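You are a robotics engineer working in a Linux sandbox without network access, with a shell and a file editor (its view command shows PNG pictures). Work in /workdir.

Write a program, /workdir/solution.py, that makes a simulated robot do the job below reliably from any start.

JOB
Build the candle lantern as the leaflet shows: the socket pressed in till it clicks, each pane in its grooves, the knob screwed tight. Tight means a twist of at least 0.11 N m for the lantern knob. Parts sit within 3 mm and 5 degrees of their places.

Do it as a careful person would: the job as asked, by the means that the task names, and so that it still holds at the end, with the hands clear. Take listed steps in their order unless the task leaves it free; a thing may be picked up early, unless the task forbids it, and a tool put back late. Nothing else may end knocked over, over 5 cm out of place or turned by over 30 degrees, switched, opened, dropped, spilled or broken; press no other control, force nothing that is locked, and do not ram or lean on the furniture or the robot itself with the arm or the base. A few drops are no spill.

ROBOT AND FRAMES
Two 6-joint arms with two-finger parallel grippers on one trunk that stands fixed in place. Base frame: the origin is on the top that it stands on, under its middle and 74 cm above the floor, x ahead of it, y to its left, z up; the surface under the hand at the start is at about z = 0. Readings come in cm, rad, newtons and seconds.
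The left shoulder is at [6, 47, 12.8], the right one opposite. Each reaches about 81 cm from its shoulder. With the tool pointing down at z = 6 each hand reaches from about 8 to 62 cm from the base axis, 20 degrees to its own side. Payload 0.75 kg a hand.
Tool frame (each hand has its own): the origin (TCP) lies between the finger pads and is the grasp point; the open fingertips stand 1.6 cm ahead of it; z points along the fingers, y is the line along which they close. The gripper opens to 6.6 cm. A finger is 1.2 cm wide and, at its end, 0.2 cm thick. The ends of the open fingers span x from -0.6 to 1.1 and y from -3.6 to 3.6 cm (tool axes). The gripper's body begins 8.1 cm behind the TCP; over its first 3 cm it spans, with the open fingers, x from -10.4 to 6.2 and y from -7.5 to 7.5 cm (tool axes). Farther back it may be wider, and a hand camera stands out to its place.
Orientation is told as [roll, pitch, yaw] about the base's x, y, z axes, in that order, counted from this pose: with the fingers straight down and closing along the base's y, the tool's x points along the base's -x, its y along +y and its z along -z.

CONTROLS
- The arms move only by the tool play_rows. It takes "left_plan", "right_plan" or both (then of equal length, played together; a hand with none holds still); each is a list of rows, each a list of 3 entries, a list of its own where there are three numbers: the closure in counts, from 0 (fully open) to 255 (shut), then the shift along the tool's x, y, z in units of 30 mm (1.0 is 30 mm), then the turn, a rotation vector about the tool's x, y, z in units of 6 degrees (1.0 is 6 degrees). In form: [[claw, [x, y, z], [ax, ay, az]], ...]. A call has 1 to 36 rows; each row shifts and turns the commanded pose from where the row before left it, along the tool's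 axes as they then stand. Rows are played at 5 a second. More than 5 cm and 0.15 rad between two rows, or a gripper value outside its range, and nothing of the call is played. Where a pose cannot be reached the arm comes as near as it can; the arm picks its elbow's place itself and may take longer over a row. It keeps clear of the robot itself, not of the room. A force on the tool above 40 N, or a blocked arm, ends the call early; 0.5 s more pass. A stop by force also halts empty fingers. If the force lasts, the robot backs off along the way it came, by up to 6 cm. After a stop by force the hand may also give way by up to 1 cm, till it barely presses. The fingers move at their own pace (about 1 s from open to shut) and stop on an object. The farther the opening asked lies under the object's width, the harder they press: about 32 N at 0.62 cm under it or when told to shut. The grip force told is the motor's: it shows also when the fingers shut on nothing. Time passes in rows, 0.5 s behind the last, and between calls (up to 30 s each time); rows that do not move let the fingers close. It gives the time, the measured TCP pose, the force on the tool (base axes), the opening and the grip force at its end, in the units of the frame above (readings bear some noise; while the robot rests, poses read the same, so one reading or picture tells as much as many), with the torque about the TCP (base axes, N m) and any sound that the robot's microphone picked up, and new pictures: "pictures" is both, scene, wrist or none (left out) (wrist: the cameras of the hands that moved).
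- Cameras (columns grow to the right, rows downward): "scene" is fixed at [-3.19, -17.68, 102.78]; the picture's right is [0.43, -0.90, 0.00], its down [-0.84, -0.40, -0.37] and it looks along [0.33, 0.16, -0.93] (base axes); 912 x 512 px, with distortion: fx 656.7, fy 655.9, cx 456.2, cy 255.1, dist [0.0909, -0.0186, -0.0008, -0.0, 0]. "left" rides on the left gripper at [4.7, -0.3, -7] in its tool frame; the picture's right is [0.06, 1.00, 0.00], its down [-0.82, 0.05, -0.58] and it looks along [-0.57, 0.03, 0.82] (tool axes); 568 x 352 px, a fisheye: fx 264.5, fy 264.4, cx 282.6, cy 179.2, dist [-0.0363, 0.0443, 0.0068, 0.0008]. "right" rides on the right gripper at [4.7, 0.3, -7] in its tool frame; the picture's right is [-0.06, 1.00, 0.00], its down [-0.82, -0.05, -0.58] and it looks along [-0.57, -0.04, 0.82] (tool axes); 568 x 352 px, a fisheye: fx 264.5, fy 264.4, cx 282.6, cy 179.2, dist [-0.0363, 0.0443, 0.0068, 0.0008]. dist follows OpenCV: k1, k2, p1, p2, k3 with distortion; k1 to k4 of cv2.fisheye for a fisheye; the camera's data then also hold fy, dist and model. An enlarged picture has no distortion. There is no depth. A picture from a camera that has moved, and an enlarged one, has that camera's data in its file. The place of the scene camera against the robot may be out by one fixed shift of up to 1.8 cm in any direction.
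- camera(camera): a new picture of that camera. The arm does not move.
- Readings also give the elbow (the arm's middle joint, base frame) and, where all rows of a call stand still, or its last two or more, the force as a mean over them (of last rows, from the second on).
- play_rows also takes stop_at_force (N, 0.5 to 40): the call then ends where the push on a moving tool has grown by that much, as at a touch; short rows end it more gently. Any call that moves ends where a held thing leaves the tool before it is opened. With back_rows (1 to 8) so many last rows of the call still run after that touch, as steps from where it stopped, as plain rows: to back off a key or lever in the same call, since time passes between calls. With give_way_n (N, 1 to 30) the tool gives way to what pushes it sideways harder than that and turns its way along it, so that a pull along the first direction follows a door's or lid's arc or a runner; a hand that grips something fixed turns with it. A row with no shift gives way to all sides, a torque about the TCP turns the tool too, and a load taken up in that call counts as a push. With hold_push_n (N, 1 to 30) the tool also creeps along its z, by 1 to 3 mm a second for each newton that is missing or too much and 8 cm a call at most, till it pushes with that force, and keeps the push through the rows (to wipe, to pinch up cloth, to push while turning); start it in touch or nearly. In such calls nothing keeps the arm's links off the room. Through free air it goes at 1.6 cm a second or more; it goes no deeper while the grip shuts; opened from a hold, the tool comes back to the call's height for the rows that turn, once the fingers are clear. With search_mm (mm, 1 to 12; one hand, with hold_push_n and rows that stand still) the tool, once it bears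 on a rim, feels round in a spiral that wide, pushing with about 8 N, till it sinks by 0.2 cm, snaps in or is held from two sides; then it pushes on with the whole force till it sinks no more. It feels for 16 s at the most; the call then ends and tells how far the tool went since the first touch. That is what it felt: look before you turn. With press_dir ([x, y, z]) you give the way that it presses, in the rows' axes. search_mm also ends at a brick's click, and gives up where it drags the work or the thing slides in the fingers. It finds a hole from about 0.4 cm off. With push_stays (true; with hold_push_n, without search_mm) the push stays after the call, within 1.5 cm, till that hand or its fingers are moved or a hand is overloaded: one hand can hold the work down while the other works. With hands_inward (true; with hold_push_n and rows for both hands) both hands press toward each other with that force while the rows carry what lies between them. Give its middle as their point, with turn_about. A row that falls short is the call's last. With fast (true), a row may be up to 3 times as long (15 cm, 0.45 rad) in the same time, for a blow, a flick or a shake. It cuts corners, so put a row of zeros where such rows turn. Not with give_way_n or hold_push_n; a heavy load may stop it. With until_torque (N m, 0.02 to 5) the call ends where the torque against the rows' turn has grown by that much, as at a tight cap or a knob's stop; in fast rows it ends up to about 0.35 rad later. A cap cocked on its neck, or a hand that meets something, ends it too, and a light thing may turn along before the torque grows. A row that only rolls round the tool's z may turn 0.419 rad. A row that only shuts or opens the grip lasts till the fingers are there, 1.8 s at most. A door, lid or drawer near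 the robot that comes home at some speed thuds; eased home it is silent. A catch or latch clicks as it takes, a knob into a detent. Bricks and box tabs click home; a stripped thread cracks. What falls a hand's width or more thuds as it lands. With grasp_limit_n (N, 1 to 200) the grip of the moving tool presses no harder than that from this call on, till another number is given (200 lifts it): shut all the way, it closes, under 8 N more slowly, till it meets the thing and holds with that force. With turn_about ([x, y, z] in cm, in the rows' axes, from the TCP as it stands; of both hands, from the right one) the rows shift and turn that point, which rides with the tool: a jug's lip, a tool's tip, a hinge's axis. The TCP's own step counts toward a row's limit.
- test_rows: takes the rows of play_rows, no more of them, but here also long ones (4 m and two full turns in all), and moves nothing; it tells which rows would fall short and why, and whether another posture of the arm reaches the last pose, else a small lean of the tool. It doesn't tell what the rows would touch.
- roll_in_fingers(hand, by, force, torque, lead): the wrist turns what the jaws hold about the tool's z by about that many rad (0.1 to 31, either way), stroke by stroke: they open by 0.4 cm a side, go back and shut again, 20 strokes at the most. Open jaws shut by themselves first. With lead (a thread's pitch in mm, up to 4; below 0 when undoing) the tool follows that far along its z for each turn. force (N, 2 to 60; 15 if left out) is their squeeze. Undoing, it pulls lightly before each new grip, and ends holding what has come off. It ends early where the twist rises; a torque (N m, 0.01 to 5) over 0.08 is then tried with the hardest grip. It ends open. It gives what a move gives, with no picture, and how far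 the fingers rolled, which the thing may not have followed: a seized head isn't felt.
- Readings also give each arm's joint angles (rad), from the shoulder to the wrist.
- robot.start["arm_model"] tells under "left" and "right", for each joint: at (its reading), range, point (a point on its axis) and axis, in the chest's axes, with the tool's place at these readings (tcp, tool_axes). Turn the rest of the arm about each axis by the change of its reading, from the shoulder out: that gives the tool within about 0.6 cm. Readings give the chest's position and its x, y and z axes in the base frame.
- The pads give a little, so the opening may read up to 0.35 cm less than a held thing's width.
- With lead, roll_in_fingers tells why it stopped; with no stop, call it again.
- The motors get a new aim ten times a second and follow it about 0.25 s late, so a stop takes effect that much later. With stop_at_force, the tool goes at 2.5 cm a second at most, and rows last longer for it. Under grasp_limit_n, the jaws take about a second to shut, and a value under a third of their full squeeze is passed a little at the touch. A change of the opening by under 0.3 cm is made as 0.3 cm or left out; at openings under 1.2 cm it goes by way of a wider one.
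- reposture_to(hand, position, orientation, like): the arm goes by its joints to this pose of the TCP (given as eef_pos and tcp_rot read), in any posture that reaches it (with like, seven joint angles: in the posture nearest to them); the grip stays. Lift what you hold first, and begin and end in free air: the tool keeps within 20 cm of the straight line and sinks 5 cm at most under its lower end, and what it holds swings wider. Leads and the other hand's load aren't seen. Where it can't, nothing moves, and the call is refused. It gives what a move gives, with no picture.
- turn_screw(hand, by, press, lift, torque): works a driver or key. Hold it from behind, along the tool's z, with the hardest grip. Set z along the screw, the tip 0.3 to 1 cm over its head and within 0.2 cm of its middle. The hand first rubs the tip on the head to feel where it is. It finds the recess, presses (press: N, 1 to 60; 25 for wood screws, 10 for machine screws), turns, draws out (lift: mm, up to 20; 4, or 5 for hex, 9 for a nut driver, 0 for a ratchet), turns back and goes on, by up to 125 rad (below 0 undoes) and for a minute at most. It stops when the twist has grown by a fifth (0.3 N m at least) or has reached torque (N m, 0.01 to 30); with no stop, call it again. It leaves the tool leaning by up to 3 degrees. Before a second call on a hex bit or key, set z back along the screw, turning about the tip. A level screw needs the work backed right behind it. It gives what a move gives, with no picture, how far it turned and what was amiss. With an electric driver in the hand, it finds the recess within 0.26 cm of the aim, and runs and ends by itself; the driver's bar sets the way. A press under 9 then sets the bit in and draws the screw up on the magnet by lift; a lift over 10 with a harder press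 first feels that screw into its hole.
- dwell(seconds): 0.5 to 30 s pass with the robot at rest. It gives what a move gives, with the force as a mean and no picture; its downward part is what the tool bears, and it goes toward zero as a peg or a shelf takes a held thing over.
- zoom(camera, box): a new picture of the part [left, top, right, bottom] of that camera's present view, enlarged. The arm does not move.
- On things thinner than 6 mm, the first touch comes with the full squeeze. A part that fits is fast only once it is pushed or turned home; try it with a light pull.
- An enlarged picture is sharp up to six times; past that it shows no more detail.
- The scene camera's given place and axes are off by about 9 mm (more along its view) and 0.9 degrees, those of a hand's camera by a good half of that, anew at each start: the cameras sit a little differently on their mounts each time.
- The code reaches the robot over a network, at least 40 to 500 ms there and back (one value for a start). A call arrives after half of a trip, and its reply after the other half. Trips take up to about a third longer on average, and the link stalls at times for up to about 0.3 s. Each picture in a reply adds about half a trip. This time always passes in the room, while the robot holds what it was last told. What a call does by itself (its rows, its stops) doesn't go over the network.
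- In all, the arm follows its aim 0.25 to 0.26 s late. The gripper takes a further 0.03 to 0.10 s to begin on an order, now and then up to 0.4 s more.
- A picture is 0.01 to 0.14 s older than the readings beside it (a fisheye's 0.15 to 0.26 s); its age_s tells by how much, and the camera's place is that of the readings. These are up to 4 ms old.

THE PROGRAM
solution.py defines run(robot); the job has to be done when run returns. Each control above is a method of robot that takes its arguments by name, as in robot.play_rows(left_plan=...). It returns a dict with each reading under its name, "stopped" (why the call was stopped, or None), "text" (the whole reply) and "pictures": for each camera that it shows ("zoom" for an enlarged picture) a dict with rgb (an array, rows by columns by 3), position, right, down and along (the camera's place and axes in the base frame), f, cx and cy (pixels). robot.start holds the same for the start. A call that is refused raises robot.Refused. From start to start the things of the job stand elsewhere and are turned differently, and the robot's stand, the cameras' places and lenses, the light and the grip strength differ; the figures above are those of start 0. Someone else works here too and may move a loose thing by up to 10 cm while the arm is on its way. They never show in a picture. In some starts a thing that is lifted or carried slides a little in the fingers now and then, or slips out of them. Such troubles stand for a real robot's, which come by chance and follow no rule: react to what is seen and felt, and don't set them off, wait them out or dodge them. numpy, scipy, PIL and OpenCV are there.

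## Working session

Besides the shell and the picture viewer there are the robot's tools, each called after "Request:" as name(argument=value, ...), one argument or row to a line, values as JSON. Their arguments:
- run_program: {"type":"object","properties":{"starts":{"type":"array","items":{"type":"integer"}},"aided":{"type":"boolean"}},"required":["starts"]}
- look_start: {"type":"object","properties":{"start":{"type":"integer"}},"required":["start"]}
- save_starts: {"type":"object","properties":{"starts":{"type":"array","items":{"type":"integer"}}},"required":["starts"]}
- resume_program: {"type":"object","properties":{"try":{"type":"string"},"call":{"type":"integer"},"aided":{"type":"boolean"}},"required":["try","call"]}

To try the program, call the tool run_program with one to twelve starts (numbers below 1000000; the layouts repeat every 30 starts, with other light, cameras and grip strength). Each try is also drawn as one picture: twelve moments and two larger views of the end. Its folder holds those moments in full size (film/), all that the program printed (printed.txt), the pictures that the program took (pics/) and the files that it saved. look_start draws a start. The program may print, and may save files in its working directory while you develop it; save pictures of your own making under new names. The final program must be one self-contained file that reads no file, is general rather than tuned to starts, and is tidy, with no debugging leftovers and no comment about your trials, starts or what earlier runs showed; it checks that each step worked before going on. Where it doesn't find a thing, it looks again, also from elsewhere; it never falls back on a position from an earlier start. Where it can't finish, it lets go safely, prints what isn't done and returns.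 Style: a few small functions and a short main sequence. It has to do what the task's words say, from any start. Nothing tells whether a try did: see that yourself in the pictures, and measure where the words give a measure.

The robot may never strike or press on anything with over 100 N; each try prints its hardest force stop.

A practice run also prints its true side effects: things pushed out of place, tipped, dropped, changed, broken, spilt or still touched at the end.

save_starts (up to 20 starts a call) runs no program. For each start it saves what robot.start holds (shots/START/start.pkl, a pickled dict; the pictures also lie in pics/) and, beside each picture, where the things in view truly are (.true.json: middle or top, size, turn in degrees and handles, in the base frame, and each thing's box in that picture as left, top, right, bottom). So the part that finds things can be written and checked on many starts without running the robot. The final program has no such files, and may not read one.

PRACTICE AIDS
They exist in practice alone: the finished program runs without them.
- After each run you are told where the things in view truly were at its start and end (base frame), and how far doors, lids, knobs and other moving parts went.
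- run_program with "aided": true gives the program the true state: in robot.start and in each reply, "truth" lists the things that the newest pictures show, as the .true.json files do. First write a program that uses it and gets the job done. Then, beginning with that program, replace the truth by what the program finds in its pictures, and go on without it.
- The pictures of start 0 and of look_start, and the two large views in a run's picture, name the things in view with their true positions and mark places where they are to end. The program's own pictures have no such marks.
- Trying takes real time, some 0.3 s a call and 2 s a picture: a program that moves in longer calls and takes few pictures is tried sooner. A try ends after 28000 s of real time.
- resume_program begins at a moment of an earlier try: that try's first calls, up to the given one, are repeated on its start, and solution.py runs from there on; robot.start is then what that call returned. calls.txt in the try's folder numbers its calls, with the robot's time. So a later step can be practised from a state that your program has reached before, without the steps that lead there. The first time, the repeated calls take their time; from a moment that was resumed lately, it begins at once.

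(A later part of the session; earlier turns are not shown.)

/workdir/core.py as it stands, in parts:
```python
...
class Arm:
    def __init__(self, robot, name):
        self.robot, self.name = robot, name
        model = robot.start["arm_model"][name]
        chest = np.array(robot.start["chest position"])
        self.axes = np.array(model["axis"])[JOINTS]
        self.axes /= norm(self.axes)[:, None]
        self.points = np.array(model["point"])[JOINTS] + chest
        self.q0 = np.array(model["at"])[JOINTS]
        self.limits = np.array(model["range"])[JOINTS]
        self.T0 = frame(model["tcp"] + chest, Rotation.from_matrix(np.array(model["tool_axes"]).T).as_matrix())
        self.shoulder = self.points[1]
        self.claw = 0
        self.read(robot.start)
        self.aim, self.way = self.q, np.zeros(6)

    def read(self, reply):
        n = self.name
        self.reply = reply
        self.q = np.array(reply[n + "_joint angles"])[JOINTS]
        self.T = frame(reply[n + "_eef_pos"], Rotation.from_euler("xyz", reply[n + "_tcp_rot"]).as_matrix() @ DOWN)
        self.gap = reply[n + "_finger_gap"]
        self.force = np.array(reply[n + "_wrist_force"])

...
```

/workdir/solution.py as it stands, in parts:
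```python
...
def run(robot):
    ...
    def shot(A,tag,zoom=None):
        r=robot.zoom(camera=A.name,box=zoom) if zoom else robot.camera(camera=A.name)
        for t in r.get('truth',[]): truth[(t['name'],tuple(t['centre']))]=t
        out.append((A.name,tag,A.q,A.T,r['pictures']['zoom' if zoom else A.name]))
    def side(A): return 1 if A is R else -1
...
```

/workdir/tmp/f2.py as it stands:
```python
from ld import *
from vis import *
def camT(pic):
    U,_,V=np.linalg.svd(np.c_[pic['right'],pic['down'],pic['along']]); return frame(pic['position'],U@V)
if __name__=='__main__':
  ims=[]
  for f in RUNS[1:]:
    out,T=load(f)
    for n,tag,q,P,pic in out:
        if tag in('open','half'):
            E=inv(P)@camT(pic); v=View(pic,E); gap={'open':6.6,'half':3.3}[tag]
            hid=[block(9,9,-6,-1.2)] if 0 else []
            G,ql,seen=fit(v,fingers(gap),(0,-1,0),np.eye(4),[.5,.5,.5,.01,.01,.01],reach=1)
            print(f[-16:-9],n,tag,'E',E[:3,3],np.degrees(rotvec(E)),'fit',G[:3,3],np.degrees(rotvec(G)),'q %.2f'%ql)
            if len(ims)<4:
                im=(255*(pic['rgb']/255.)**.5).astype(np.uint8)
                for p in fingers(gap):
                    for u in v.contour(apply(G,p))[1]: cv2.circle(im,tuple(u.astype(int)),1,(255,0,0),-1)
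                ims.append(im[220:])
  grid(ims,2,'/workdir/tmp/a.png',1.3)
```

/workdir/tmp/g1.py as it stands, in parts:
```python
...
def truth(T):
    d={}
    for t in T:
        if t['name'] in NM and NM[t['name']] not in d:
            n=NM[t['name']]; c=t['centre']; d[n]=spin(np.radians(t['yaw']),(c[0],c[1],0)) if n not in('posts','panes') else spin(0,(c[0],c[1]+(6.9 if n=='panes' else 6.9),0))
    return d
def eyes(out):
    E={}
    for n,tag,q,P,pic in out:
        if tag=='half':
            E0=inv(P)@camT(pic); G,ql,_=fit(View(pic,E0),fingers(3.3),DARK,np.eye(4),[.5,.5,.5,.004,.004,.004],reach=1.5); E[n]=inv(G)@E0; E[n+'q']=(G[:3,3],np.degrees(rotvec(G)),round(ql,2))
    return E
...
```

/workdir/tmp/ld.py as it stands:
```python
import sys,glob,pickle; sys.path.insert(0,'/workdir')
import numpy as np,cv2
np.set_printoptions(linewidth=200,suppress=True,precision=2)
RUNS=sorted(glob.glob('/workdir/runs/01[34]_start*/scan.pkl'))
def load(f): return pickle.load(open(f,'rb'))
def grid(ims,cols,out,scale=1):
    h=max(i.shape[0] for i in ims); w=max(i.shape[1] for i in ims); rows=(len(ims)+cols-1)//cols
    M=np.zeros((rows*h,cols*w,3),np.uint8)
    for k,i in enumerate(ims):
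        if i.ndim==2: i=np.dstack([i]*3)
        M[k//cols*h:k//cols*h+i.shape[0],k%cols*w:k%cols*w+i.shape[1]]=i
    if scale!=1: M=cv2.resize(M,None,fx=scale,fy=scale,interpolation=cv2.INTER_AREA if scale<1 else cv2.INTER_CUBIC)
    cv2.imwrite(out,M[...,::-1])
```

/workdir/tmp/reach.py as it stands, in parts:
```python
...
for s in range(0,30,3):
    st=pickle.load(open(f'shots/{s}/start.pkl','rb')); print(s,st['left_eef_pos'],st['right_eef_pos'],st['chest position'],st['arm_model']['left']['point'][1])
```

View /workdir/tmp/a.png

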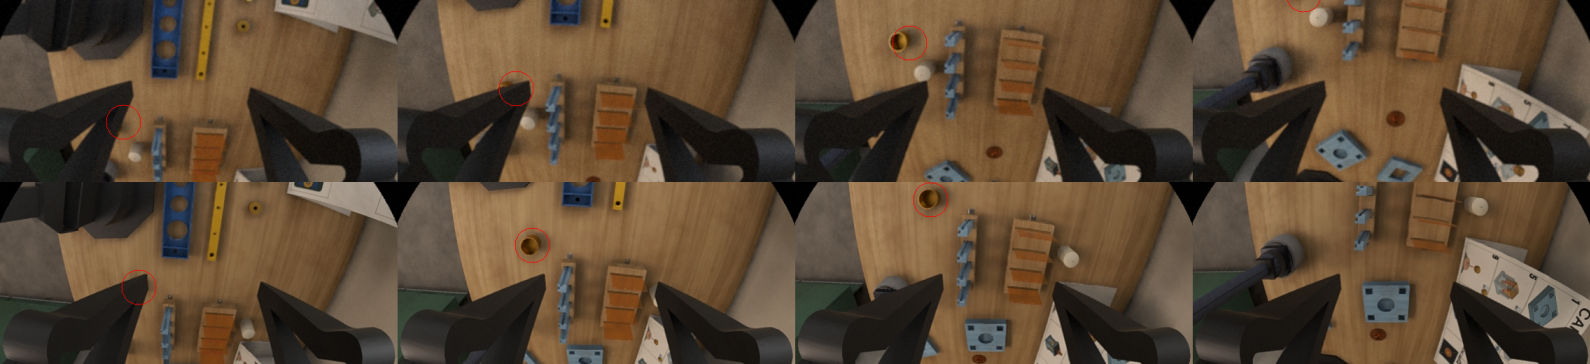

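```bash
cd /workdir
cat > lantern.py <<'E'
"""Builds the candle lantern. Lengths are in cm; poses are 4x4 matrices in the base frame."""
from collections import namedtuple

import cv2
import numpy as np
from scipy.spatial.transform import Rotation

QUARTER = np.pi / 2
DOWN = np.diag([-1.0, 1.0, -1.0])


class Trouble(Exception):
    """A step did not work out."""


# ---------------------------------------------------------------- geometry

def frame(p=(0, 0, 0), R=np.eye(3)):
    T = np.eye(4)
    T[:3, :3], T[:3, 3] = R, p
    return T


def rot(v):
    return cv2.Rodrigues(np.array(v, float))[0]


def rotvec(T):
    return Rotation.from_matrix(T[:3, :3]).as_rotvec()


def spin(yaw, p=(0, 0, 0)):
    return frame(p, rot([0, 0, yaw]))


def tool(p, yaw=0.0, lean=0.0):
    return frame(p, rot([0, 0, yaw]) @ rot([0, lean, 0]) @ DOWN)


def inv(T):
    return frame(-T[:3, :3].T @ T[:3, 3], T[:3, :3].T)


def apply(T, P):
    return np.asarray(P, float) @ T[:3, :3].T + T[:3, 3]


def place(T, pieces):
    return [apply(T, piece) for piece in pieces]


def raised(T, dz):
    return frame((0, 0, dz)) @ T


def nudged(T, step):
    return frame(T[:3, 3] + step[:3], rot(step[3:]) @ T[:3, :3])


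def offset(T, start):
    return np.r_[T[:3, 3] - start[:3, 3], rotvec(T @ inv(start))]


def heading(T):
    return np.arctan2(-T[0, 1], T[1, 1])


def upright(T):
    return spin(heading(T), T[:3, 3])


def norm(v):
    return np.linalg.norm(v, axis=-1)


def wrap(angle):
    return (angle + np.pi) % (2 * np.pi) - np.pi


# ---------------------------------------------------------------- the kit

def block(hx, hy, z0, z1, x=0.0, y=0.0):
    return np.array([[x + a * hx, y + b * hy, z] for a in (-1, 1) for b in (-1, 1) for z in (z0, z1)])


def turned(*profile):
    a = np.arange(48) * np.pi / 24
    return np.vstack([np.c_[r * np.cos(a), r * np.sin(a), np.full(48, z)] for r, z in profile])


def fingers(gap):
    sections = [((-0.24, 0.74), (0, 0.22), 1.6), ((-2.05, 2.0), (0.49, 2.38), -3.9)]
    one = np.array([[x, gap / 2 + y, z] for xs, ys, z in sections for x in xs for y in ys])
    return [one, one * [1, -1, 1]]


# A tone weighs log(red, green, blue) so that the part is brighter than what lies behind it.
BLUE, BRASS, RED, PALE, DARK = (-1, 0, 1), (0, 1, -1), (2, -2, 0), (-1.5, 0, 1.5), (0, -1, 0)
# A colour is a range of log(red / green), log(blue / green) and log(green), less those of the table.
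LIGHT_BLUE = (-0.6, 0.3, -0.9), (-0.27, 0.7, 0.9)
WOOD = (-0.09, -0.14, -0.9), (0.09, 0.14, 0.6)
ROW = (np.arange(4) - 1.5) * 4.6

# pieces: convex hulls, from the middle of the foot; sides: turns that look alike; grasp: y and z of the TCP
Part = namedtuple("Part", "pieces tone colour sides grasp width", defaults=(1, None, 0))
PARTS = {
    "base": Part([block(5.6, 5.6, 0, 2.2)], BLUE, LIGHT_BLUE, 4, (3.83, 3.0), 3.55),
    "socket": Part([turned((2.1, 0), (2.1, 2.6))], BRASS, ((-0.1, -2, -2), (0.5, -0.25, 1)), 24, (0, 3.05), 4.2),
    "candle": Part([turned((1.8, 0), (1.8, 5))], PALE, ((-0.27, 0.1, -0.2), (-0.07, 0.36, 1)), 24, (0, 4.7), 3.6),
    "post": Part([block(0.8, 0.8, 0, 10)], BLUE, LIGHT_BLUE, 1, (0, 9.7), 1.6),
    "pane": Part([block(3.55, 0.15, 0, 7.8)], RED, None, 2, (0, 7.6), 0.3),
    "crown": Part([block(5.6, 1.465, 0, 1.8, y=s) for s in (-4.135, 4.135)]
                  + [block(1.465, 5.6, 0, 1.8, x=s) for s in (-4.135, 4.135)], BLUE, LIGHT_BLUE, 4, (4.135, 2.0), 2.93),
    "roof": Part([np.vstack([block(5.2, 5.2, 0.6, 0.8), block(1.6, 1.6, 2.5, 2.6)]), turned((1.6, 2.6), (1.6, 4.45))],
                 DARK, ((-0.33, 0.15, -2), (-0.1, 0.45, -0.45)), 4, (0, 4.6), 3.2),
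    "cowl": Part([turned((2.5, 0), (2.5, 0.1), (0.8, 0.9)), turned((0.8, 0.9), (0.8, 1.6))],
                 RED, ((0.13, -0.6, -1.6), (0.6, 0.05, 0.8)), 24, (0, 2.45), 1.6),
    "knob": Part([turned((0.8, 0), (0.8, 0.7)), turned((1.3, 0.7), (1.3, 1.8), (0.75, 2.3))],
                 BRASS, ((0, -1.3, -1), (0.24, -0.2, 1)), 24, (0, 2.3), 2.6),
    "posts": Part([block(0.8, 0.8, 2, 10.5, y=y) for y in ROW], BLUE, LIGHT_BLUE),
    "panes": Part([block(3.55, 0.15, 2, 8.3, y=y) for y in ROW], RED, ((0.12, -1, -1), (0.6, -0.1, 0.4))),
}
LOOSE = ("base", "socket", "candle", "crown", "roof", "cowl", "knob")
RACKS = ("posts", "panes")


# ---------------------------------------------------------------- seeing

def sample(image, u, outside=0.0):
    grid = np.ascontiguousarray(u, np.float32).reshape(len(u), -1, 2)
    values = cv2.remap(image, grid, None, cv2.INTER_LINEAR, borderValue=[outside] * 4)
    return values.reshape(u.shape[:-1] + image.shape[2:])


def within(colours, colour):
    return np.all((colours > colour[0]) & (colours < colour[1]), axis=-1)


class View:
    """A picture, the pose of its camera and the pieces that hide a part of it."""

    def __init__(self, picture, camera, hidden=()):
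        self.picture, self.camera, self.hidden = picture, camera, list(hidden)
        self.log = np.log(picture["rgb"].astype(np.float32) + 6)

    def pixels(self, P):
        x, y, z = apply(inv(self.camera), P).T
        lens = self.picture
        if lens.get("model") == "fisheye":
            r = np.hypot(x, y) + 1e-9
            angle = np.minimum(np.arctan2(r, z), 1.5)
            scale = angle * np.polyval(np.r_[lens["dist"][::-1], 1], angle ** 2) / r
        else:
            scale = 1 / np.maximum(z, 0.5)
        return np.c_[lens["f"] * x * scale + lens["cx"], lens.get("fy", lens["f"]) * y * scale + lens["cy"]]

    def contour(self, piece):
        """Points along the silhouette of a convex piece, with their pixels and outward normals."""
        hull = cv2.convexHull(self.pixels(piece).astype(np.float32), returnPoints=False).ravel()
        ring = piece[np.r_[hull, hull[0]]]
        along = np.r_[0, np.cumsum(np.minimum(norm(np.diff(self.pixels(ring), axis=0)), 600))]
        s = np.linspace(0, along[-1], max(24, int(along[-1] / 4)), endpoint=False) + 0.5
        P, ahead = (np.column_stack([np.interp(s + d, along, c) for c in ring.T]) for d in (0, 0.01))
        u = self.pixels(P)
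        tangent = self.pixels(ahead) - u
        return P, u, np.c_[tangent[:, 1], -tangent[:, 0]] / (norm(tangent)[:, None] + 1e-12)

    def mask(self, pieces, grow=0):
        mask = np.zeros(self.log.shape[:2], np.uint8)
        for piece in pieces:
            cv2.fillPoly(mask, [np.round(self.contour(piece)[1] * 8).astype(np.int32)], 1, shift=3)
        return cv2.dilate(mask, np.ones((2 * grow + 1,) * 2, np.uint8))

    def outline(self, pieces, blocked):
        """The silhouette of several pieces together, and the share of it that is in sight."""
        P, u, n = (np.vstack(c) for c in zip(*map(self.contour, pieces)))
        outer = sample(self.mask(pieces), u + 2.5 * n) == 0
        keep = outer & (sample(blocked, u, 1) == 0)
        return P[keep], u[keep], n[keep], keep.sum() / max(outer.sum(), 1)

    def colours(self):
        C = cv2.GaussianBlur(self.log @ np.float32([[1, 0, 0], [-1, -1, 1], [0, 1, 0]]), (0, 0), 0.7)
        wood = within(C, ((0.2, -0.57, 3.8), (0.4, -0.31, 6)))
        return C - (np.median(C[wood], axis=0) if wood.any() else 0)

    def on_plane(self, image, grid):
        u = self.pixels(grid.reshape(-1, 3)).reshape(*grid.shape[:2], 2)
        return sample(np.uint8(image) & (1 - self.mask(self.hidden, 2)), u)


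def search(view, shade, blocked, pieces, T, reach, turns):
    """The shift over the table and the turn at which an outline meets the most edges."""
    radius = reach * view.picture["f"] / norm(T[:3, 3] - view.camera[:3, 3])
    step = max(radius / 12, 1.0)
    slope = np.dstack(np.gradient(cv2.GaussianBlur(shade, (0, 0), step / 1.5))[::-1]) * (1 - blocked[..., None]) * (1 + step)
    shifts = np.mgrid[-radius:radius + 0.1:step, -radius:radius + 0.1:step].reshape(2, -1).T
    most, best = 0, T
    for G in (T @ spin(turn) for turn in turns):
        P, u, n, _ = view.outline(place(G, pieces), blocked * 0)
        if len(P) >= 10:
            few = slice(None, None, len(P) // 80 + 1)
            votes = np.clip(-(sample(slope, u[few, None] + shifts) * n[few, None]).sum(2), -0.1, 0.2).mean(0)
            J = (view.pixels(P.mean(0) + np.eye(3)[:2] * 0.1) - view.pixels(P.mean(0)[None])).T / 0.1
            if votes.max() > most:
                most, best = votes.max(), frame(np.r_[np.linalg.solve(J, shifts[votes.argmax()]), 0]) @ G
    return best


def edges(shade, u, n, span):
    """The steepest fall of the shade along each normal, and whether it is a clear one."""
    s = np.arange(-span - 2, span + 3)
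    profile = sample(shade, u[:, None] + s[:, None] * n[:, None])
    fall = (profile[:, :-2] - profile[:, 2:]) / 2
    i, k = (fall * np.exp(-(s[1:-1] / span) ** 2 / 2))[:, 1:-1].argmax(1) + 1, np.arange(len(u))
    a, b, c = fall[k, i - 1], fall[k, i], fall[k, i + 1]
    distance = s[i + 1] + np.clip((a - c) / np.minimum(a - 2 * b + c, -1e-6) / 2, -1, 1)
    return u + distance[:, None] * n, (b > 0.03) & (b >= a) & (b >= c)


def fit(view, pieces, tone, T, spread, reach=0, turns=(0,), hidden=()):
    """Lays the outline of a model on the picture. Gives its pose and the shares of it that match and are in sight."""
    shade = cv2.GaussianBlur(view.log @ np.float32(tone), (0, 0), 1.0)
    blocked = view.mask(view.hidden + list(hidden), 4)
    blocked[:3] = blocked[-3:] = blocked[:, :3] = blocked[:, -3:] = 1
    if reach:
        T = search(view, shade, blocked, pieces, T, reach, turns)
    start, prior = T, 1 / np.array(spread) ** 2
    for span in (14, 8, 5, 3, 3):
        P, u, n, seen = view.outline(place(T, pieces), blocked)
        if len(P) < 10:
            return T, 0.0, 0.0
        edge, clear = edges(shade, u, n, span)
        P = apply(inv(T), P)

        def miss(T):
            return ((view.pixels(apply(T, P)) - edge) * n).sum(1)
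        for _ in range(4):
            r = miss(T)
            J = np.array([(miss(nudged(T, e * 1e-4)) - r) / 1e-4 for e in np.eye(6)]).T
            w = clear / (1 + (4 * r / span) ** 2) / (span / 3) ** 2
            T = nudged(T, -np.linalg.solve(J.T @ (J * w[:, None]) + np.diag(prior), J.T @ (w * r) + prior * offset(T, start)))
    return T, np.mean(clear & (abs(miss(T)) < 1.2)), seen


def likeness(view, name, T):
    """How well the colours inside, around and at the middle of an outline suit the part."""
    part, colours = PARTS[name], view.colours()
    pieces, free = place(T, part.pieces), view.mask(view.hidden, 3) == 0
    inside, around = (view.mask(pieces) > 0) & free, (view.mask(pieces, 7) > view.mask(pieces, 3)) & free
    if not inside.any() or not around.any():
        return 0.0
    score = within(colours[inside], part.colour).mean() * within(colours[around], WOOD).mean()
    middle = (view.mask(place(T, [block(1, 1, 1, 1.1)])) > 0) & free
    if name in ("base", "crown") and middle.any():
        score *= abs((name == "base") - within(colours[middle], WOOD).mean())
    return score


def sightings(view, name):
    """Scores and poses of the patches in a view that could be the part."""
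    part, corners = PARTS[name], np.vstack(PARTS[name].pieces)
    grid = np.mgrid[-36:36:0.25, -36:36:0.25, 0:1][..., 0].transpose(1, 2, 0) + np.r_[view.camera[:2, 3], corners[:, 2].mean()]
    patches = cv2.morphologyEx(view.on_plane(within(view.colours(), part.colour), grid), cv2.MORPH_OPEN, np.ones((2, 2)))
    labels = cv2.connectedComponents(cv2.dilate(patches, np.ones((1, 17 if name in RACKS else 1))))[1]
    sizes = np.bincount(labels.ravel())[1:] / 16 / (0.8 * np.ptp(corners[:, 0]) * np.ptp(corners[:, 1]))
    found = []
    for k in 1 + np.flatnonzero(abs(np.log(sizes)) < 1.1):
        T, match, seen = fit(view, part.pieces, part.tone, frame(grid[labels == k].mean(0) * [1, 1, 0]),
                             [2, 2, 0.7, 0.04, 0.04, 0.1], 3, np.arange(12 if part.sides == 4 else 1) * QUARTER / 12)
        if seen > 0.5:
            found.append((match * seen ** 0.5 * likeness(view, name, T), T))
    return found


# ---------------------------------------------------------------- an arm

JOINTS = [0, 1, 3, 4, 5, 6]
FRICTION = np.array([1.5, 12, 8, 3, 4, 3.5]) / 1000


class Arm:
    """Moves one arm along joint paths, making up for its friction and for the lean of its wrist."""

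    def __init__(self, robot, name):
        self.robot, self.name, self.side = robot, name, 1 if name == "left" else -1
        model, chest = robot.start["arm_model"][name], np.array(robot.start["chest position"])
        self.axes = np.array(model["axis"])[JOINTS]
        self.axes /= norm(self.axes)[:, None]
        self.points = np.array(model["point"])[JOINTS] + chest
        self.q0, self.limits = np.array(model["at"])[JOINTS], np.array(model["range"])[JOINTS]
        self.T0 = frame(model["tcp"] + chest, Rotation.from_matrix(np.array(model["tool_axes"]).T).as_matrix())
        self.shoulder, self.lens = self.points[1], robot.start["pictures"][name]
        self.claw, self.lean, self.way, self.load = 0, np.zeros(2), np.zeros(6), []
        self.read(robot.start)
        self.aim = self.q
        axes = Rotation.from_matrix(np.c_[self.lens["right"], self.lens["down"], self.lens["along"]]).as_matrix()
        self.eye = inv(self.T) @ frame(self.lens["position"], axes)

    def read(self, reply):
        self.reply, self.gap = reply, reply[self.name + "_finger_gap"]
        told = frame(reply[self.name + "_eef_pos"], Rotation.from_euler("xyz", reply[self.name + "_tcp_rot"]).as_matrix() @ DOWN)
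        self.q = np.array(reply[self.name + "_joint angles"])[JOINTS]
        T, J = self.chain(self.q)
        self.q = self.q + np.linalg.solve(J.T @ J + 1e-3 * np.eye(6), J.T @ offset(told, T))

    def chain(self, q):
        T, axes, points = np.eye(4), [], []
        for axis, point, angle in zip(self.axes, self.points, q - self.q0):
            axes.append(T[:3, :3] @ axis)
            points.append(apply(T, point))
            T = T @ frame(point - rot(axis * angle) @ point, rot(axis * angle))
        T = T @ self.T0
        return T, np.c_[np.cross(axes, T[:3, 3] - np.array(points)), axes].T

    def pose(self, q):
        T, J = self.chain(q)
        return nudged(T, np.r_[0, 0, 0, J[3:, 3:5] @ self.lean])

    @property
    def T(self):
        return self.pose(self.q)

    def ik(self, goal, q=None):
        if q is None:
            bearing = self.bearing(goal)
            q = np.array([bearing * self.axes[0, 2], 0, 1.4, 0, 1.7, wrap(heading(goal) - bearing) * np.sign(self.axes[5, 2])])
        for _ in range(25):
            T, J = self.chain(q)
            error = offset(goal, nudged(T, np.r_[0, 0, 0, J[3:, 3:5] @ self.lean]))
            if norm(error[:3]) < 0.003 and norm(error[3:]) < 1e-4:
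                return q if np.all((q > self.limits[:, 0] + 0.05) & (q < self.limits[:, 1] - 0.05)) else None
            step = np.linalg.lstsq(J, error, rcond=None)[0]
            q = q + step / max(1, abs(step).max() / 0.4)
        return None

    def bearing(self, T):
        return np.arctan2(*(T[:2, 3] - self.shoulder[:2])[::-1])

    def level(self, T):
        """Learns the lean of the wrist from the seen pose of a level thing, and gives that pose anew."""
        seen = inv(self.T) @ T
        for _ in range(3):
            axes, error = self.chain(self.q)[1][3:5, 3:5], np.cross((self.T @ seen)[:3, 2], [0, 0, 1])[:2]
            self.lean = self.lean + np.linalg.solve(axes.T @ axes + 0.01 * np.eye(2), axes.T @ error)
        return upright(self.T @ seen)

    def play(self, commands, **options):
        rows = []
        for a, b in zip([self.aim] + commands, commands):
            step = offset(self.chain(b)[0], self.chain(a)[0])
            poses = [self.chain(q)[0] for q in np.linspace(a, b, 2 + int(max(norm(step[:3]) / 4.5, norm(step[3:]) / 0.14)))]
            steps = [inv(before) @ after for before, after in zip(poses, poses[1:])]
            rows += [[self.claw, list(s[:3, 3] / 3), list(rotvec(s) / np.radians(6))] for s in steps]
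        self.aim = commands[-1]
        for i in range(0, len(rows), 36):
            self.read(self.robot.play_rows(**{self.name + "_plan": rows[i:i + 36]}, **options))
            if self.reply["stopped"]:
                self.aim = self.q
                break

    def follow(self, path, trust=1.0, **options):
        """Leads each joint by its friction; that share of the miss that is trusted is made up for from now on."""
        commands = []
        for a, b in zip([self.q] + path, path):
            self.way = np.where(abs(b - a) > 1e-4, np.sign(b - a), self.way)
            commands.append(b + self.way * FRICTION)
        self.play(commands + commands[-1:], **options)
        if not self.reply["stopped"]:
            self.aim = self.aim + trust * (self.q - path[-1])

    def line(self, q, goal, pace=2.5):
        begin = self.pose(q)
        step = offset(goal, begin)
        path = [q]
        for s in eased(max(norm(step[:3]) / pace, norm(step[3:]) / 0.1)):
            path.append(self.ik(nudged(begin, s * step), path[-1]))
            if path[-1] is None:
                raise Trouble("a pose is out of reach")
        return path[1:]

    def move(self, goal, pace=2.5, **options):
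        self.follow(self.line(self.q, goal, pace), **options)

    def above(self, T, height):
        """The joints for a pose at that height over T, drawn in toward the shoulder as far as it must be."""
        inward = np.r_[self.shoulder[:2] - T[:2, 3], 0]
        for s in np.arange(0, 0.5, 0.02):
            q = self.ik(frame(s * inward) @ raised(T, max(height - T[2, 3], 0)))
            if q is not None and q[2] > 0.35:
                return q
        raise Trouble("a pose is out of reach")

    def travel(self, goal, height=24):
        """Up, across and down to the goal."""
        up, over = self.above(self.T, height), self.above(goal, height)
        path = self.line(self.q, self.pose(up))
        a, b = (self.pose(q)[:3, 3] - self.shoulder for q in (up, over))
        for s in eased(max(norm(b - a) / 3, norm(over - up) / 0.1)):
            q, p = path[-1] if s == 0 else up + s * (over - up), a + s * (b - a)
            p[:2] *= max(1, min(norm(a[:2]), norm(b[:2]), 25) / norm(p[:2]))
            there = self.ik(frame(self.shoulder + p, self.pose(q)[:3, :3]), q)
            path.append(q if there is None else there)
        self.follow(path + self.line(over, goal))

    def land(self, goal, tolerance=0.04, tries=6):
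        """Comes down on the goal from the same side each time, until it is met."""
        for attempt in range(tries):
            start = self.line(self.q, raised(goal, 1.2))[-1] + [0.008, 0, 0, 0.015, 0, 0.015]
            end = self.ik(goal, start)
            if end is None:
                raise Trouble("a pose is out of reach")
            self.follow([(self.q + start) / 2, start, start] + list(np.linspace(start, end, 4)[1:]), 1.0 if attempt == 0 else 0.6)
            miss = self.misplaced(goal)
            if miss < tolerance * (1 + attempt / 4):
                break

    def misplaced(self, goal):
        """How far to the side the low points of the load, or the TCP, are from where they would be at the goal."""
        P = np.vstack(self.load + [np.zeros((0 if self.load else 1, 3))])
        P = P[P[:, 2] > P[:, 2].max() - 0.7]
        return norm((apply(self.T, P) - apply(goal, P))[:, :2]).max()

    def grip(self, gap):
        self.claw = float(np.clip(255 * (1 - gap / 6.6), 0, 255))
        self.play([self.aim])

    def view(self, picture, q=None):
        T = self.pose(self.q if q is None else q)
        return View(picture, T @ self.eye, place(T, fingers(self.gap)))

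    def look(self, pieces=None):
        """The whole picture, or an enlarged one of these pieces."""
        if pieces is None:
            return self.view(self.robot.camera(camera=self.name)["pictures"][self.name])
        size = np.array(self.lens["rgb"].shape[1::-1])
        u = np.clip(self.view(self.lens).pixels(np.vstack(pieces)), 0, size)
        side = int(np.clip(np.ptp(u, axis=0).max() + 50, 140, size[1]))
        left, top = np.clip((u.min(0) + u.max(0) - side) / 2, 0, size - side).astype(int).tolist()
        return self.view(self.robot.zoom(camera=self.name, box=[left, top, left + side, top + side])["pictures"]["zoom"])

    def park(self):
        self.travel(tool((26, 55 * self.side, 30), -self.side * QUARTER / 2))


def eased(length):
    s = np.linspace(0, 1, int(length) + 3)[1:]
    return s / 2 + (1 - np.cos(np.pi * s)) / 4
E
cat > tmp/h1.py <<'E'
from ld import *
import lantern as m, types, time
from lantern import *
from g1 import truth, eyes
rb=types.SimpleNamespace(start=pickle.load(open('../shots/0/start.pkl','rb')))
for f in RUNS[1:]:
    out,T=load(f); W=truth(T); E=eyes(out); R={k:[] for k in LOOSE+RACKS}; t=time.time()
    for n,tag,q,P,pic in out:
        if tag=='scan':
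            v=View(pic,P@E[n],[apply(P,h) for h in fingers(6.6)])
            for k in R: R[k]+=sightings(v,k)
    s=f[-11:-9]+' %.0fs'%(time.time()-t)
    for k,r in R.items():
        good=[(a,norm(G[:2,3]-W[k][:2,3])) for a,G in r if norm(G[:2,3]-W[k][:2,3])<5.5]; bad=[a for a,G in r if norm(G[:2,3]-W[k][:2,3])>=5.5]
        s+=' |%s %.2f(%.0f) %.2f'%(k,*max(good+[(0,0)]),max(bad+[0]))
    print(s)
    rb=types.SimpleNamespace(start=pickle.load(open('../shots/%d/start.pkl'%(int(f[-11:-9])%30),'rb'))); A={n:Arm(rb,n) for n in('left','right')}
    e=np.array([offset(P,A[n].chain(q)[0]) for n,tag,q,P,pic in out]); print('   fk err',abs(e).max(0)*[10,10,10,57,57,57])
E
cd tmp && python h1.py
```

```text
35 7s |base 0.88(3) 0.01 |socket 0.53(3) 0.66 |candle 0.94(3) 0.08 |crown 0.77(3) 0.02 |roof 0.72(3) 0.14 |cowl 0.99(3) 0.33 |knob 0.51(3) 0.43 |posts 0.76(3) 0.01 |panes 0.68(2) 0.01
   fk err [0.55 0.67 0.58 0.13 0.12 0.07]
37 7s |base 0.85(3) 0.00 |socket 0.83(5) 0.44 |candle 0.67(3) 0.10 |crown 0.81(3) 0.02 |roof 0.78(3) 0.14 |cowl 0.97(3) 0.18 |knob 0.61(4) 0.77 |posts 0.68(1) 0.01 |panes 0.74(2) 0.23
   fk err [0.6  0.8  0.71 0.14 0.12 0.13]
50 6s |base 0.84(1) 0.00 |socket 0.81(1) 0.47 |candle 0.69(1) 0.11 |crown 0.71(1) 0.08 |roof 0.84(2) 0.13 |cowl 0.91(1) 0.28 |knob 0.57(0) 0.25 |posts 0.75(1) 0.03 |panes 0.58(1) 0.15
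   fk err [0.97 0.4  0.76 0.1  0.16 0.14]
51 5s |base 0.88(2) 0.00 |socket 0.73(2) 0.47 |candle 0.82(3) 0.02 |crown 0.83(2) 0.03 |roof 0.80(2) 0.11 |cowl 0.98(3) 0.26 |knob 0.65(2) 0.28 |posts 0.76(2) 0.04 |panes 0.71(2) 0.01
   fk err [0.56 0.49 0.83 0.11 0.13 0.11]
52 7s |base 0.82(2) 0.02 |socket 0.25(3) 0.46 |candle 0.71(4) 0.22 |crown 0.83(3) 0.03 |roof 0.91(2) 0.16 |cowl 0.97(2) 0.32 |knob 0.73(2) 0.21 |posts 0.56(3) 0.04 |panes 0.75(3) 0.01
   fk err [0.5  0.51 0.94 0.13 0.16 0.12]
54 6s |base 0.90(1) 0.01 |socket 0.48(1) 0.20 |candle 0.95(1) 0.05 |crown 0.87(2) 0.02 |roof 0.73(2) 0.17 |cowl 0.49(2) 0.23 |knob 0.54(3) 0.19 |posts 0.75(1) 0.23 |panes 0.62(1) 0.05
   fk err [0.43 0.5  0.92 0.12 0.17 0.19]
55 7s |base 0.89(0) 0.02 |socket 0.78(0) 0.39 |candle 0.90(1) 0.22 |crown 0.72(1) 0.01 |roof 0.76(1) 0.12 |cowl 0.76(1) 0.32 |knob 0.65(2) 0.78 |posts 0.74(1) 0.08 |panes 0.84(1) 0.28
   fk err [0.69 0.61 0.85 0.16 0.13 0.11]
```

```bash
cd /workdir && python - <<'E'
s=open('lantern.py').read()
s=s.replace("found.append((match * seen ** 0.5 * likeness(view, name, T), T))","found.append((match * seen ** 0.5 * likeness(view, name, T) * np.exp(-(T[2, 3] / 2.5) ** 2), T))")
s=s.replace("((-2.05, 2.0), (0.49, 2.38), -3.9)","((-2.1, 1.95), (0.49, 2.38), -3.9)")
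s=s.replace('''    def park(self):''','''    def calibrate(self):
        """Finds where the camera truly sits from the outline of the fingers."""
        self.grip(3.3)
        for x, y in ((26, 25), (20, 18), (32, 30), (18, 28)):
            self.travel(tool((x, y * self.side, 26), -self.side * QUARTER / 2))
            view = self.look(place(self.T, [block(2, 4, 1, 2)]))
            view.hidden = []
            T, match, _ = fit(view, fingers(self.gap), DARK, self.T, [0.5, 0.5, 0.5, 0.002, 0.002, 0.005], 1.8)
            if match > 0.7:
                self.eye = inv(T) @ view.camera
                return self.grip(6.6)
        raise Trouble("the fingers are not seen")

    def park(self):''')
s+='''

# ---------------------------------------------------------------- the table

CELL = 0.5
GRID = np.mgrid[-15:75:CELL, -80:60:CELL, 0:1][..., 0].transpose(1, 2, 0)
SURVEY = {"left": (38, 28, 18, 8), "right": (-9, -20, -31, -42, -53, -64)}


def stamp(heights, pieces, grow=0):
    """Enters the tops of these pieces in a height map."""
    for piece in pieces:
        cells = np.zeros(heights.shape, np.uint8)
        cv2.fillConvexPoly(cells, cv2.convexHull(np.int32(np.round((piece - GRID[0, 0])[:, 1::-1] / CELL))), 1)
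        heights = np.maximum(heights, cv2.dilate(cells, np.ones((2 * int(grow / CELL) + 1,) * 2)) * piece[:, 2].max())
    return heights


def room(taken):
    return cv2.distanceTransform(np.uint8(~taken), cv2.DIST_L2, 5) * CELL


def clearance(tops, G, gap):
    """The distance from the hand, coming down to the pose G, to the nearest of these points."""
    P = apply(inv(G), tops[norm(tops[:, :2] - G[:2, 3]) < 18])
    boxes = [(-0.9, 1.3, gap / 2 + 1, 1.6), (-2.3, 2.3, gap / 2 + 2.6, -1.2), (3, 7, 3, -5.8), (-3, 3, 7.8, -7.8), (-10.6, 0, 4, -8.1)]
    return min(norm(np.maximum(np.c_[np.maximum(x0 - P[:, 0], P[:, 0] - x1), abs(P[:, 1]) - y, P[:, 2] - z], 0)).min(initial=9)
               for x0, x1, y, z in boxes)


def strain(arm, G, tops, gap):
    """What speaks against working at the pose G: a stretched arm, a wound-up wrist, things in the way."""
    stretch = norm(apply(raised(G, 4), [0, 0, -20]) - arm.shoulder)
    roll = abs(wrap(heading(G) - arm.bearing(G)))
    return (max(stretch - 55, 0) ** 2 / 2 + stretch / 50 + roll ** 2 / 4 + 1000 * (stretch > 59.6 or roll > 2.8)
            + 8 * max(2 - clearance(tops, G, gap), 0) ** 2)


def turns_of(name):
    return [spin(2 * np.pi * k / PARTS[name].sides) for k in range(PARTS[name].sides)]


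class Table:
    """What is known of the things on the table, and the hands that fetch them."""

    def __init__(self, robot):
        self.arms = Arm(robot, "left"), Arm(robot, "right")
        self.where, self.built, self.busy = {}, [], None
        self.fixed = np.zeros(GRID.shape[:2])

    def use(self, arm):
        if self.busy not in (None, arm):
            self.busy.park()
        self.busy = arm
        return arm

    def survey(self, names):
        """Sweeps both cameras over the table and notes the best sighting of each of these parts."""
        shots = []
        for arm in self.arms:
            self.use(arm).grip(6.6)
            for y in SURVEY[arm.name]:
                arm.travel(tool((25, y, 32), -arm.side * QUARTER))
                shots.append((arm, arm.look().picture, arm.q))
        self.recognise(shots, names)
        return shots

    def recognise(self, shots, names):
        views = [arm.view(picture, q) for arm, picture, q in shots]
        for name in names:
            found = [(score, T) for view in views for score, T in sightings(view, name) if score > 0.15 and T[1, 3] < 46]
            if found:
                self.where[name] = spin(heading(max(found, key=lambda f: f[0])[1]), max(found, key=lambda f: f[0])[1][:3, 3] * [1, 1, 0])
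        return views

    def chart(self, views):
        """Whatever is not bare table or a part is taken to rise steeply from its rim."""
        bare = np.zeros(GRID.shape[:2], bool)
        for view in views:
            wood = cv2.erode(np.uint8(within(view.colours(), WOOD)), np.ones((3, 3)))
            bare |= (view.on_plane(wood, GRID) > 0) & (norm(GRID[..., :2] - view.camera[:2, 3]) < 48)
        bare |= stamp(self.fixed * 0, self.pieces(self.where), 3) > 0
        self.fixed = np.minimum(3 * room(bare), 27) * (cv2.morphologyEx(np.uint8(~bare), cv2.MORPH_OPEN, np.ones((5, 5))) > 0)

    def pieces(self, names):
        return [piece for name in names for piece in place(self.where[name], PARTS[name].pieces)]

    def lantern(self, tone=None):
        """The pieces of the parts built so far, from the foot of the base."""
        return [piece for name, seat in self.built if tone in (None, PARTS[name].tone) for piece in place(seat, PARTS[name].pieces)]

    def heights(self, without=()):
        pieces = self.pieces(set(self.where) - set(without))
        if "base" not in without:
            pieces += place(self.where["base"], self.lantern())
        return stamp(self.fixed, pieces)

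    def tops(self, without=()):
        heights = self.heights(without)
        return np.c_[GRID[heights > 0][:, :2], heights[heights > 0]]

    def measure(self, arm, name, T, reach=2.5):
        """The pose of a part on the table from close by, or None."""
        part = PARTS[name]
        view = arm.look(place(T, part.pieces))
        flat = part.sides == 4 or name == "posts"
        T, match, seen = fit(view, part.pieces, part.tone, T, [1, 1, 1, 0.05, 0.05, 0.1] if flat else [1, 1, 0.2, 0.003, 0.003, 0.1],
                             reach, np.arange(-2, 3) * 0.06 if flat else (0,))
        if match < 0.55 or seen < 0.45 or abs(T[2, 3]) > 1.5 or likeness(view, name, T) < 0.3:
            return None
        return arm.level(T) if flat else upright(T)

    def find_again(self, arm, name):
        """Looks for a part around where it was, then all over the table."""
        arm.grip(6.6)
        was = self.where[name]
        for turn in (0, 1.2, -1.2):
            arm.travel(arm.pose(arm.above(tool(was[:3, 3], arm.bearing(was) + turn), 27)))
            found = [f for f in sightings(arm.look(), name) if f[0] > 0.25 and norm(f[1][:2, 3] - was[:2, 3]) < 20]
            if found:
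                T = max(found, key=lambda f: f[0])[1]
                self.where[name] = spin(heading(T), T[:3, 3] * [1, 1, 0])
                return
        self.survey([name])

    def best_grasp(self, name, T, tops, arms):
        """The arm, and the pose of its hand on the part, that suit best."""
        part = PARTS[name]
        holds = [turn @ tool((0, *part.grasp), yaw, lean) @ frame((-0.25, 0, 0)) for turn in turns_of(name)
                 for yaw in ((0, np.pi) if part.grasp[0] else (0,)) for lean in (0, -0.15, -0.3, -0.45, 0.15, 0.3)]
        return min(((arm, hold) for arm in arms for hold in holds), key=lambda c: strain(c[0], T @ c[1], tops, opening(name))
                   + 12 * norm(c[1][:2, 2]) + 0.5 * (c[0] is not self.busy))

    def pick(self, name):
        for _ in range(5):
            arm, hold = self.best_grasp(name, self.where[name], self.tops([name]), self.arms)
            self.use(arm).grip(6.6)
            arm.travel(arm.pose(arm.above(self.where[name] @ hold, hold[2, 3] + (11 if PARTS[name].sides == 4 else 6))))
            T = self.measure(arm, name, self.where[name])
            if T is not None and take(arm, name, T, hold):
                return arm
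            self.find_again(arm, name)
        raise Trouble(f"the {name} could not be picked up")


def opening(name):
    return min(PARTS[name].width + (1.3 if name in ("post", "base", "crown") else 2), 6.6)


def hold_as(arm, name, held):
    arm.held, arm.load = held, place(held, PARTS[name].pieces)


def take(arm, name, T, hold):
    """Closes the hand on a part at T and lifts it. Tells whether it is held."""
    part, goal = PARTS[name], T @ hold
    over = np.vstack(part.pieces)[:, 2].max() + 2 - part.grasp[1]
    arm.grip(opening(name))
    arm.land(raised(goal, over), 0.1)
    arm.move(goal, 1, trust=0)
    if abs(arm.T[2, 3] - goal[2, 3]) > 0.1:
        arm.move(raised(goal, np.clip(goal[2, 3] - arm.T[2, 3], -0.3, 0.3)), trust=0)
    if arm.T[2, 3] < goal[2, 3] + 0.5:
        arm.grip(0)
        seen = inv(arm.T) @ T
        hold_as(arm, name, frame((seen[0, 3], inv(hold)[1, 3], seen[2, 3]), inv(hold)[:3, :3]))
        if holds(arm, name):
            arm.move(raised(arm.T, 2.2), 1)
            return True
        let_go(arm, name)
    arm.move(raised(arm.T, over + 1))
    return False


def holds(arm, name):
    return -0.45 < arm.gap - PARTS[name].width < 0.25 and arm.gap > 0.08


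def let_go(arm, name):
    arm.grip(opening(name))
    arm.load = []
'''
open('lantern.py','w').write(s)
E
cat > devrun.py <<'E'
"""dev hooks: logs fits, landings; saves overlays"""
import lantern as m, numpy as np, cv2, os, pickle, sys, traceback
np.set_printoptions(precision=2,suppress=True,linewidth=200)
os.makedirs('ov',exist_ok=True); LOG=open('log.txt','w'); N=[0]; CALL=[0]; TIME=[0]
def log(*a): print('%3d %4.0f'%(CALL[0],TIME[0]),*a,file=LOG,flush=True)
class Rb:
    def __init__(s,r): s.r=r; s.start=r.start
    def __getattr__(s,k):
        f=getattr(s.r,k)
        if not callable(f): return f
        def g(**kw):
            r=f(**kw); CALL[0]+=1; TIME[0]=r.get('time',TIME[0])
            if r.get('stopped'): log('STOPPED',k,r['stopped'])
            if k not in('play_rows','zoom','camera') or any(x in kw for x in('hold_push_n','until_torque')): log('TEXT',k,' | '.join(l for l in r['text'].split('\n') if not l.startswith(('left_','right_','chest','time'))))
            else:
                for l in r['text'].split('\n'):
                    if any(w in l.lower() for w in('sound','click','thud','heard','crack')): log('SOUND',l)
            return r
        return g
_fit=m.fit
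def fit(view,pieces,tone,T,spread,*a,**k):
    G,match,seen=_fit(view,pieces,tone,T,spread,*a,**k); who=sys._getframe(1).f_code.co_name
    if who!='sightings':
        N[0]+=1; d=m.offset(G,T); nm=sys._getframe(1).f_locals.get('name','')
        log('fit#%d'%N[0],who,nm,'p',G[:3,3],'d',d[:3],np.degrees(d[3:]),'match %.2f seen %.2f f %.0f'%(match,seen,view.picture['f']))
        im=(255*(view.picture['rgb']/255.)**.65).astype(np.uint8)
        for u in view.outline(m.place(G,pieces),view.mask(view.hidden+list(k.get('hidden',())),4))[1][::2]: cv2.circle(im,tuple((u*8).round().astype(int)),8,(255,0,0),-1,cv2.LINE_AA,3)
        cv2.putText(im,'%d %s %s'%(N[0],who,nm),(5,20),0,.7,(255,255,0),2); cv2.imwrite('ov/%03d.jpg'%N[0],im[...,::-1],[1,92])
        pickle.dump((who,nm,CALL[0],{x:y for x,y in view.picture.items() if x!='rgb'},cv2.imencode('.png',view.picture['rgb'])[1],view.camera,view.hidden,pieces,tone,T,spread,a,k,G),open('ov/%03d.pkl'%N[0],'wb'))
    return G,match,seen
m.fit=fit
def wrapm(cls,name,after):
    f=getattr(cls,name)
    def g(*a,**k):
        c=CALL[0]; r=f(*a,**k); after(r,CALL[0]-c,*a,**k); return r
    setattr(cls,name,g)
wrapm(m.Arm,'land',lambda r,n,s,goal,*a,**k: log(' land',s.name,'n',n,'miss %.3f'%s.misplaced(goal),'dz %.2f'%(s.T[2,3]-goal[2,3])))
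wrapm(m.Arm,'grip',lambda r,n,s,gap: gap==0 and log(' grip',s.name,s.gap,s.reply[s.name+'_finger_force'],s.T[:3,3]))
wrapm(m.Arm,'level',lambda r,n,s,T: log(' lean',s.name,np.degrees(s.lean)))
wrapm(m.Arm,'move',lambda r,n,s,goal,*a,**k: k.get('trust',1)==0 and log(' push',s.name,'miss',m.offset(s.T,goal)[:3],'F',s.reply[s.name+'_wrist_force']))
wrapm(m.Table,'recognise',lambda r,n,s,*a: log('where',{k:T[:2,3].round(1).tolist() for k,T in s.where.items()}))
E
cat > solution.py <<'E'
import sys; sys.path.insert(0,'/workdir')
from devrun import *
from lantern import *
def run(robot):
    robot=Rb(robot); t=Table(robot); L,R=t.arms
    R.park(); t.use(L).calibrate(); t.use(R).calibrate()
    shots=t.survey(LOOSE+RACKS)
    for arm,name in((R,'roof'),(L,'posts')):
        T=t.where[name]; t.use(arm).travel(arm.pose(arm.above(tool(T[:3,3],0 if arm is L else arm.bearing(T)),17))); log(t.measure(arm,name,T,5) is not None)
    t.chart(t.recognise(shots,LOOSE+RACKS))
    cv2.imwrite('heights.png',cv2.resize(np.uint8(np.minimum(t.heights()*8+40*(t.heights()>0),255))[::-1,::-1],None,fx=3,fy=3,interpolation=0))
    for name in LOOSE:
        arm=t.pick(name); arm.move(raised(arm.T,1.5))
        v=arm.look(place(arm.T,arm.load)); p=PARTS[name]
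        m.fit(v,p.pieces,p.tone,arm.T@arm.held,[.3,.3,.3,.05,.05,.05],0.6)
        arm.move(raised(arm.T@inv(arm.T@arm.held)@upright(arm.T@arm.held),-(arm.T@arm.held)[2,3]-.5),1,trust=0); log('foot z',(arm.T@arm.held)[2,3]); let_go(arm,name); arm.move(raised(arm.T,3))
E
cd tmp && python h1.py | grep -v fk
```

```text
35 8s |base 0.70(3) 0.01 |socket 0.48(3) 0.65 |candle 0.93(3) 0.09 |crown 0.70(3) 0.02 |roof 0.63(3) 0.14 |cowl 0.99(3) 0.33 |knob 0.50(3) 0.43 |posts 0.72(3) 0.01 |panes 0.49(3) 0.01
37 8s |base 0.80(2) 0.00 |socket 0.80(5) 0.39 |candle 0.67(3) 0.12 |crown 0.73(3) 0.02 |roof 0.77(3) 0.15 |cowl 0.95(3) 0.20 |knob 0.61(4) 0.77 |posts 0.67(1) 0.01 |panes 0.72(3) 0.18
50 7s |base 0.83(1) 0.00 |socket 0.68(1) 0.47 |candle 0.69(1) 0.11 |crown 0.71(1) 0.08 |roof 0.84(2) 0.13 |cowl 0.90(1) 0.28 |knob 0.57(0) 0.25 |posts 0.73(1) 0.03 |panes 0.54(1) 0.13
51 7s |base 0.82(3) 0.00 |socket 0.60(2) 0.47 |candle 0.79(2) 0.02 |crown 0.61(3) 0.03 |roof 0.78(2) 0.12 |cowl 0.98(3) 0.26 |knob 0.63(2) 0.28 |posts 0.75(2) 0.04 |panes 0.59(3) 0.01
52 9s |base 0.79(3) 0.00 |socket 0.24(3) 0.37 |candle 0.71(4) 0.23 |crown 0.83(3) 0.03 |roof 0.90(2) 0.15 |cowl 0.97(2) 0.32 |knob 0.73(2) 0.21 |posts 0.53(3) 0.04 |panes 0.74(3) 0.01
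54 8s |base 0.86(1) 0.01 |socket 0.46(1) 0.20 |candle 0.95(1) 0.05 |crown 0.78(2) 0.02 |roof 0.73(2) 0.17 |cowl 0.48(2) 0.23 |knob 0.54(3) 0.19 |posts 0.75(1) 0.23 |panes 0.61(1) 0.03
55 6s |base 0.87(0) 0.02 |socket 0.61(0) 0.39 |candle 0.90(1) 0.19 |crown 0.67(1) 0.01 |roof 0.74(1) 0.12 |cowl 0.73(2) 0.32 |knob 0.65(2) 0.78 |posts 0.73(1) 0.08 |panes 0.80(1) 0.20
```

Request:
run_program(
  starts=[30],
)

```text
start 30: the program crashed; ended at 41 s after 16 calls; force stops 0; side effects: none; picture: runs/015_start30/film.png
truly, at the start (base frame, cm): lantern base middle [18.2, 2.6, 1.1], turned 154.0 degrees; votive candle middle [35.5, 5.1, 2.9], turned -1.0 degrees; grooved post middle [25.5, 33.9, 5.5], turned 90.0 degrees; amber pane middle [38.5, 33.8, 4.4], turned 0.0 degrees; grooved post middle [25.5, 29.3, 5.5], turned 90.0 degrees; amber pane middle [38.5, 29.4, 4.4], turned 0.0 degrees; grooved post middle [25.5, 24.7, 5.5], turned 90.0 degrees; amber pane middle [38.5, 24.8, 4.4], turned 0.0 degrees; grooved post middle [25.5, 20.1, 5.5], turned 90.0 degrees; amber pane middle [38.5, 20.0, 4.4], turned 0.0 degrees; crown frame middle [23.9, -26.3, 0.9], turned 60.0 degrees; lantern roof middle [24.3, -43.8, 3.4], turned -69.0 degrees; copper cowl middle [43.4, -26.4, 0.8], turned -65.0 degrees; candle socket middle [30.5, -2.5, 1.3], turned 53.0 degrees; lantern knob middle [37.2, -7.0, 1.2], turned 24.0 degrees; lantern leaflet middle [62.1, 1.4, 13.3], turned -89.0 degrees
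truly, at the end (base frame, cm): lantern base middle [18.2, 2.6, 1.1], turned 154.0 degrees; votive candle middle [35.5, 5.1, 2.9], turned -1.0 degrees; grooved post middle [25.5, 33.9, 5.5], turned 90.0 degrees; amber pane middle [38.5, 33.8, 4.4], turned 0.0 degrees; grooved post middle [25.5, 29.3, 5.5], turned 90.0 degrees; amber pane middle [38.5, 29.4, 4.4], turned 0.0 degrees; grooved post middle [25.5, 24.7, 5.5], turned 90.0 degrees; amber pane middle [38.5, 24.8, 4.4], turned 0.0 degrees; grooved post middle [25.5, 20.1, 5.5], turned 90.0 degrees; amber pane middle [38.5, 20.0, 4.4], turned 0.0 degrees; crown frame middle [23.9, -26.3, 0.9], turned 60.0 degrees; lantern roof middle [24.3, -43.8, 3.4], turned -69.0 degrees; copper cowl middle [43.4, -26.4, 0.8], turned -65.0 degrees; candle socket middle [30.5, -2.5, 1.3], turned 53.0 degrees; lantern knob middle [37.2, -7.0, 1.2], turned 24.0 degrees; pouring pan middle [26.5, 59.0, 1.1], turned -90.0 degrees
Traceback (most recent call last):
  File "solution.py", line 6, in run
    R.park(); t.use(L).calibrate(); t.use(R).calibrate()
                                    ~~~~~~~~~~~~~~~~~~^^
  File "/workdir/lantern.py", line 452, in calibrate
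    raise Trouble("the fingers are not seen")
lantern.Trouble: the fingers are not seen
```

```bash
cd /workdir && cat runs/015_start30/log.txt; cat > tmp/ov.py <<'E'
import sys,glob; sys.path.insert(0,'/workdir/tmp')
from ld import *
d=sorted(glob.glob('/workdir/runs/*'+sys.argv[1]+'*'))[-1]; ids=[]
for a in sys.argv[4:]:
    ids+=list(range(int(a.split('-')[0]),int(a.split('-')[-1])+1))
grid([cv2.imread(d+'/ov/%03d.jpg'%i)[...,::-1] for i in ids],int(sys.argv[2]),'/workdir/tmp/a.png',float(sys.argv[3]))
E
python tmp/ov.py 015_ 5 .55 1-5; wc -l lantern.py
```

```text
  5   14 fit#1 calibrate  p [26.16 25.11 26.02] d [0.06 0.09 0.09] [0.13 0.18 0.02] match 0.89 seen 0.58 f 395
 10   28 fit#2 calibrate  p [ 26.9  -24.63  25.29] d [ 0.72  0.26 -0.51] [-0.03 -0.08  1.27] match 0.60 seen 0.73 f 378
 12   32 fit#3 calibrate  p [ 20.81 -17.49  24.92] d [ 0.82  0.48 -0.98] [ 0.01 -0.14  0.35] match 0.63 seen 0.94 f 378
 14   36 fit#4 calibrate  p [ 32.66 -29.52  25.02] d [ 0.81  0.49 -1.03] [ 0.   -0.13  0.31] match 0.62 seen 0.97 f 378
 16   40 fit#5 calibrate  p [ 18.78 -27.78  25.06] d [ 0.84  0.5  -1.06] [-0.   -0.13  0.24] match 0.61 seen 0.98 f 378
641 lantern.py
```

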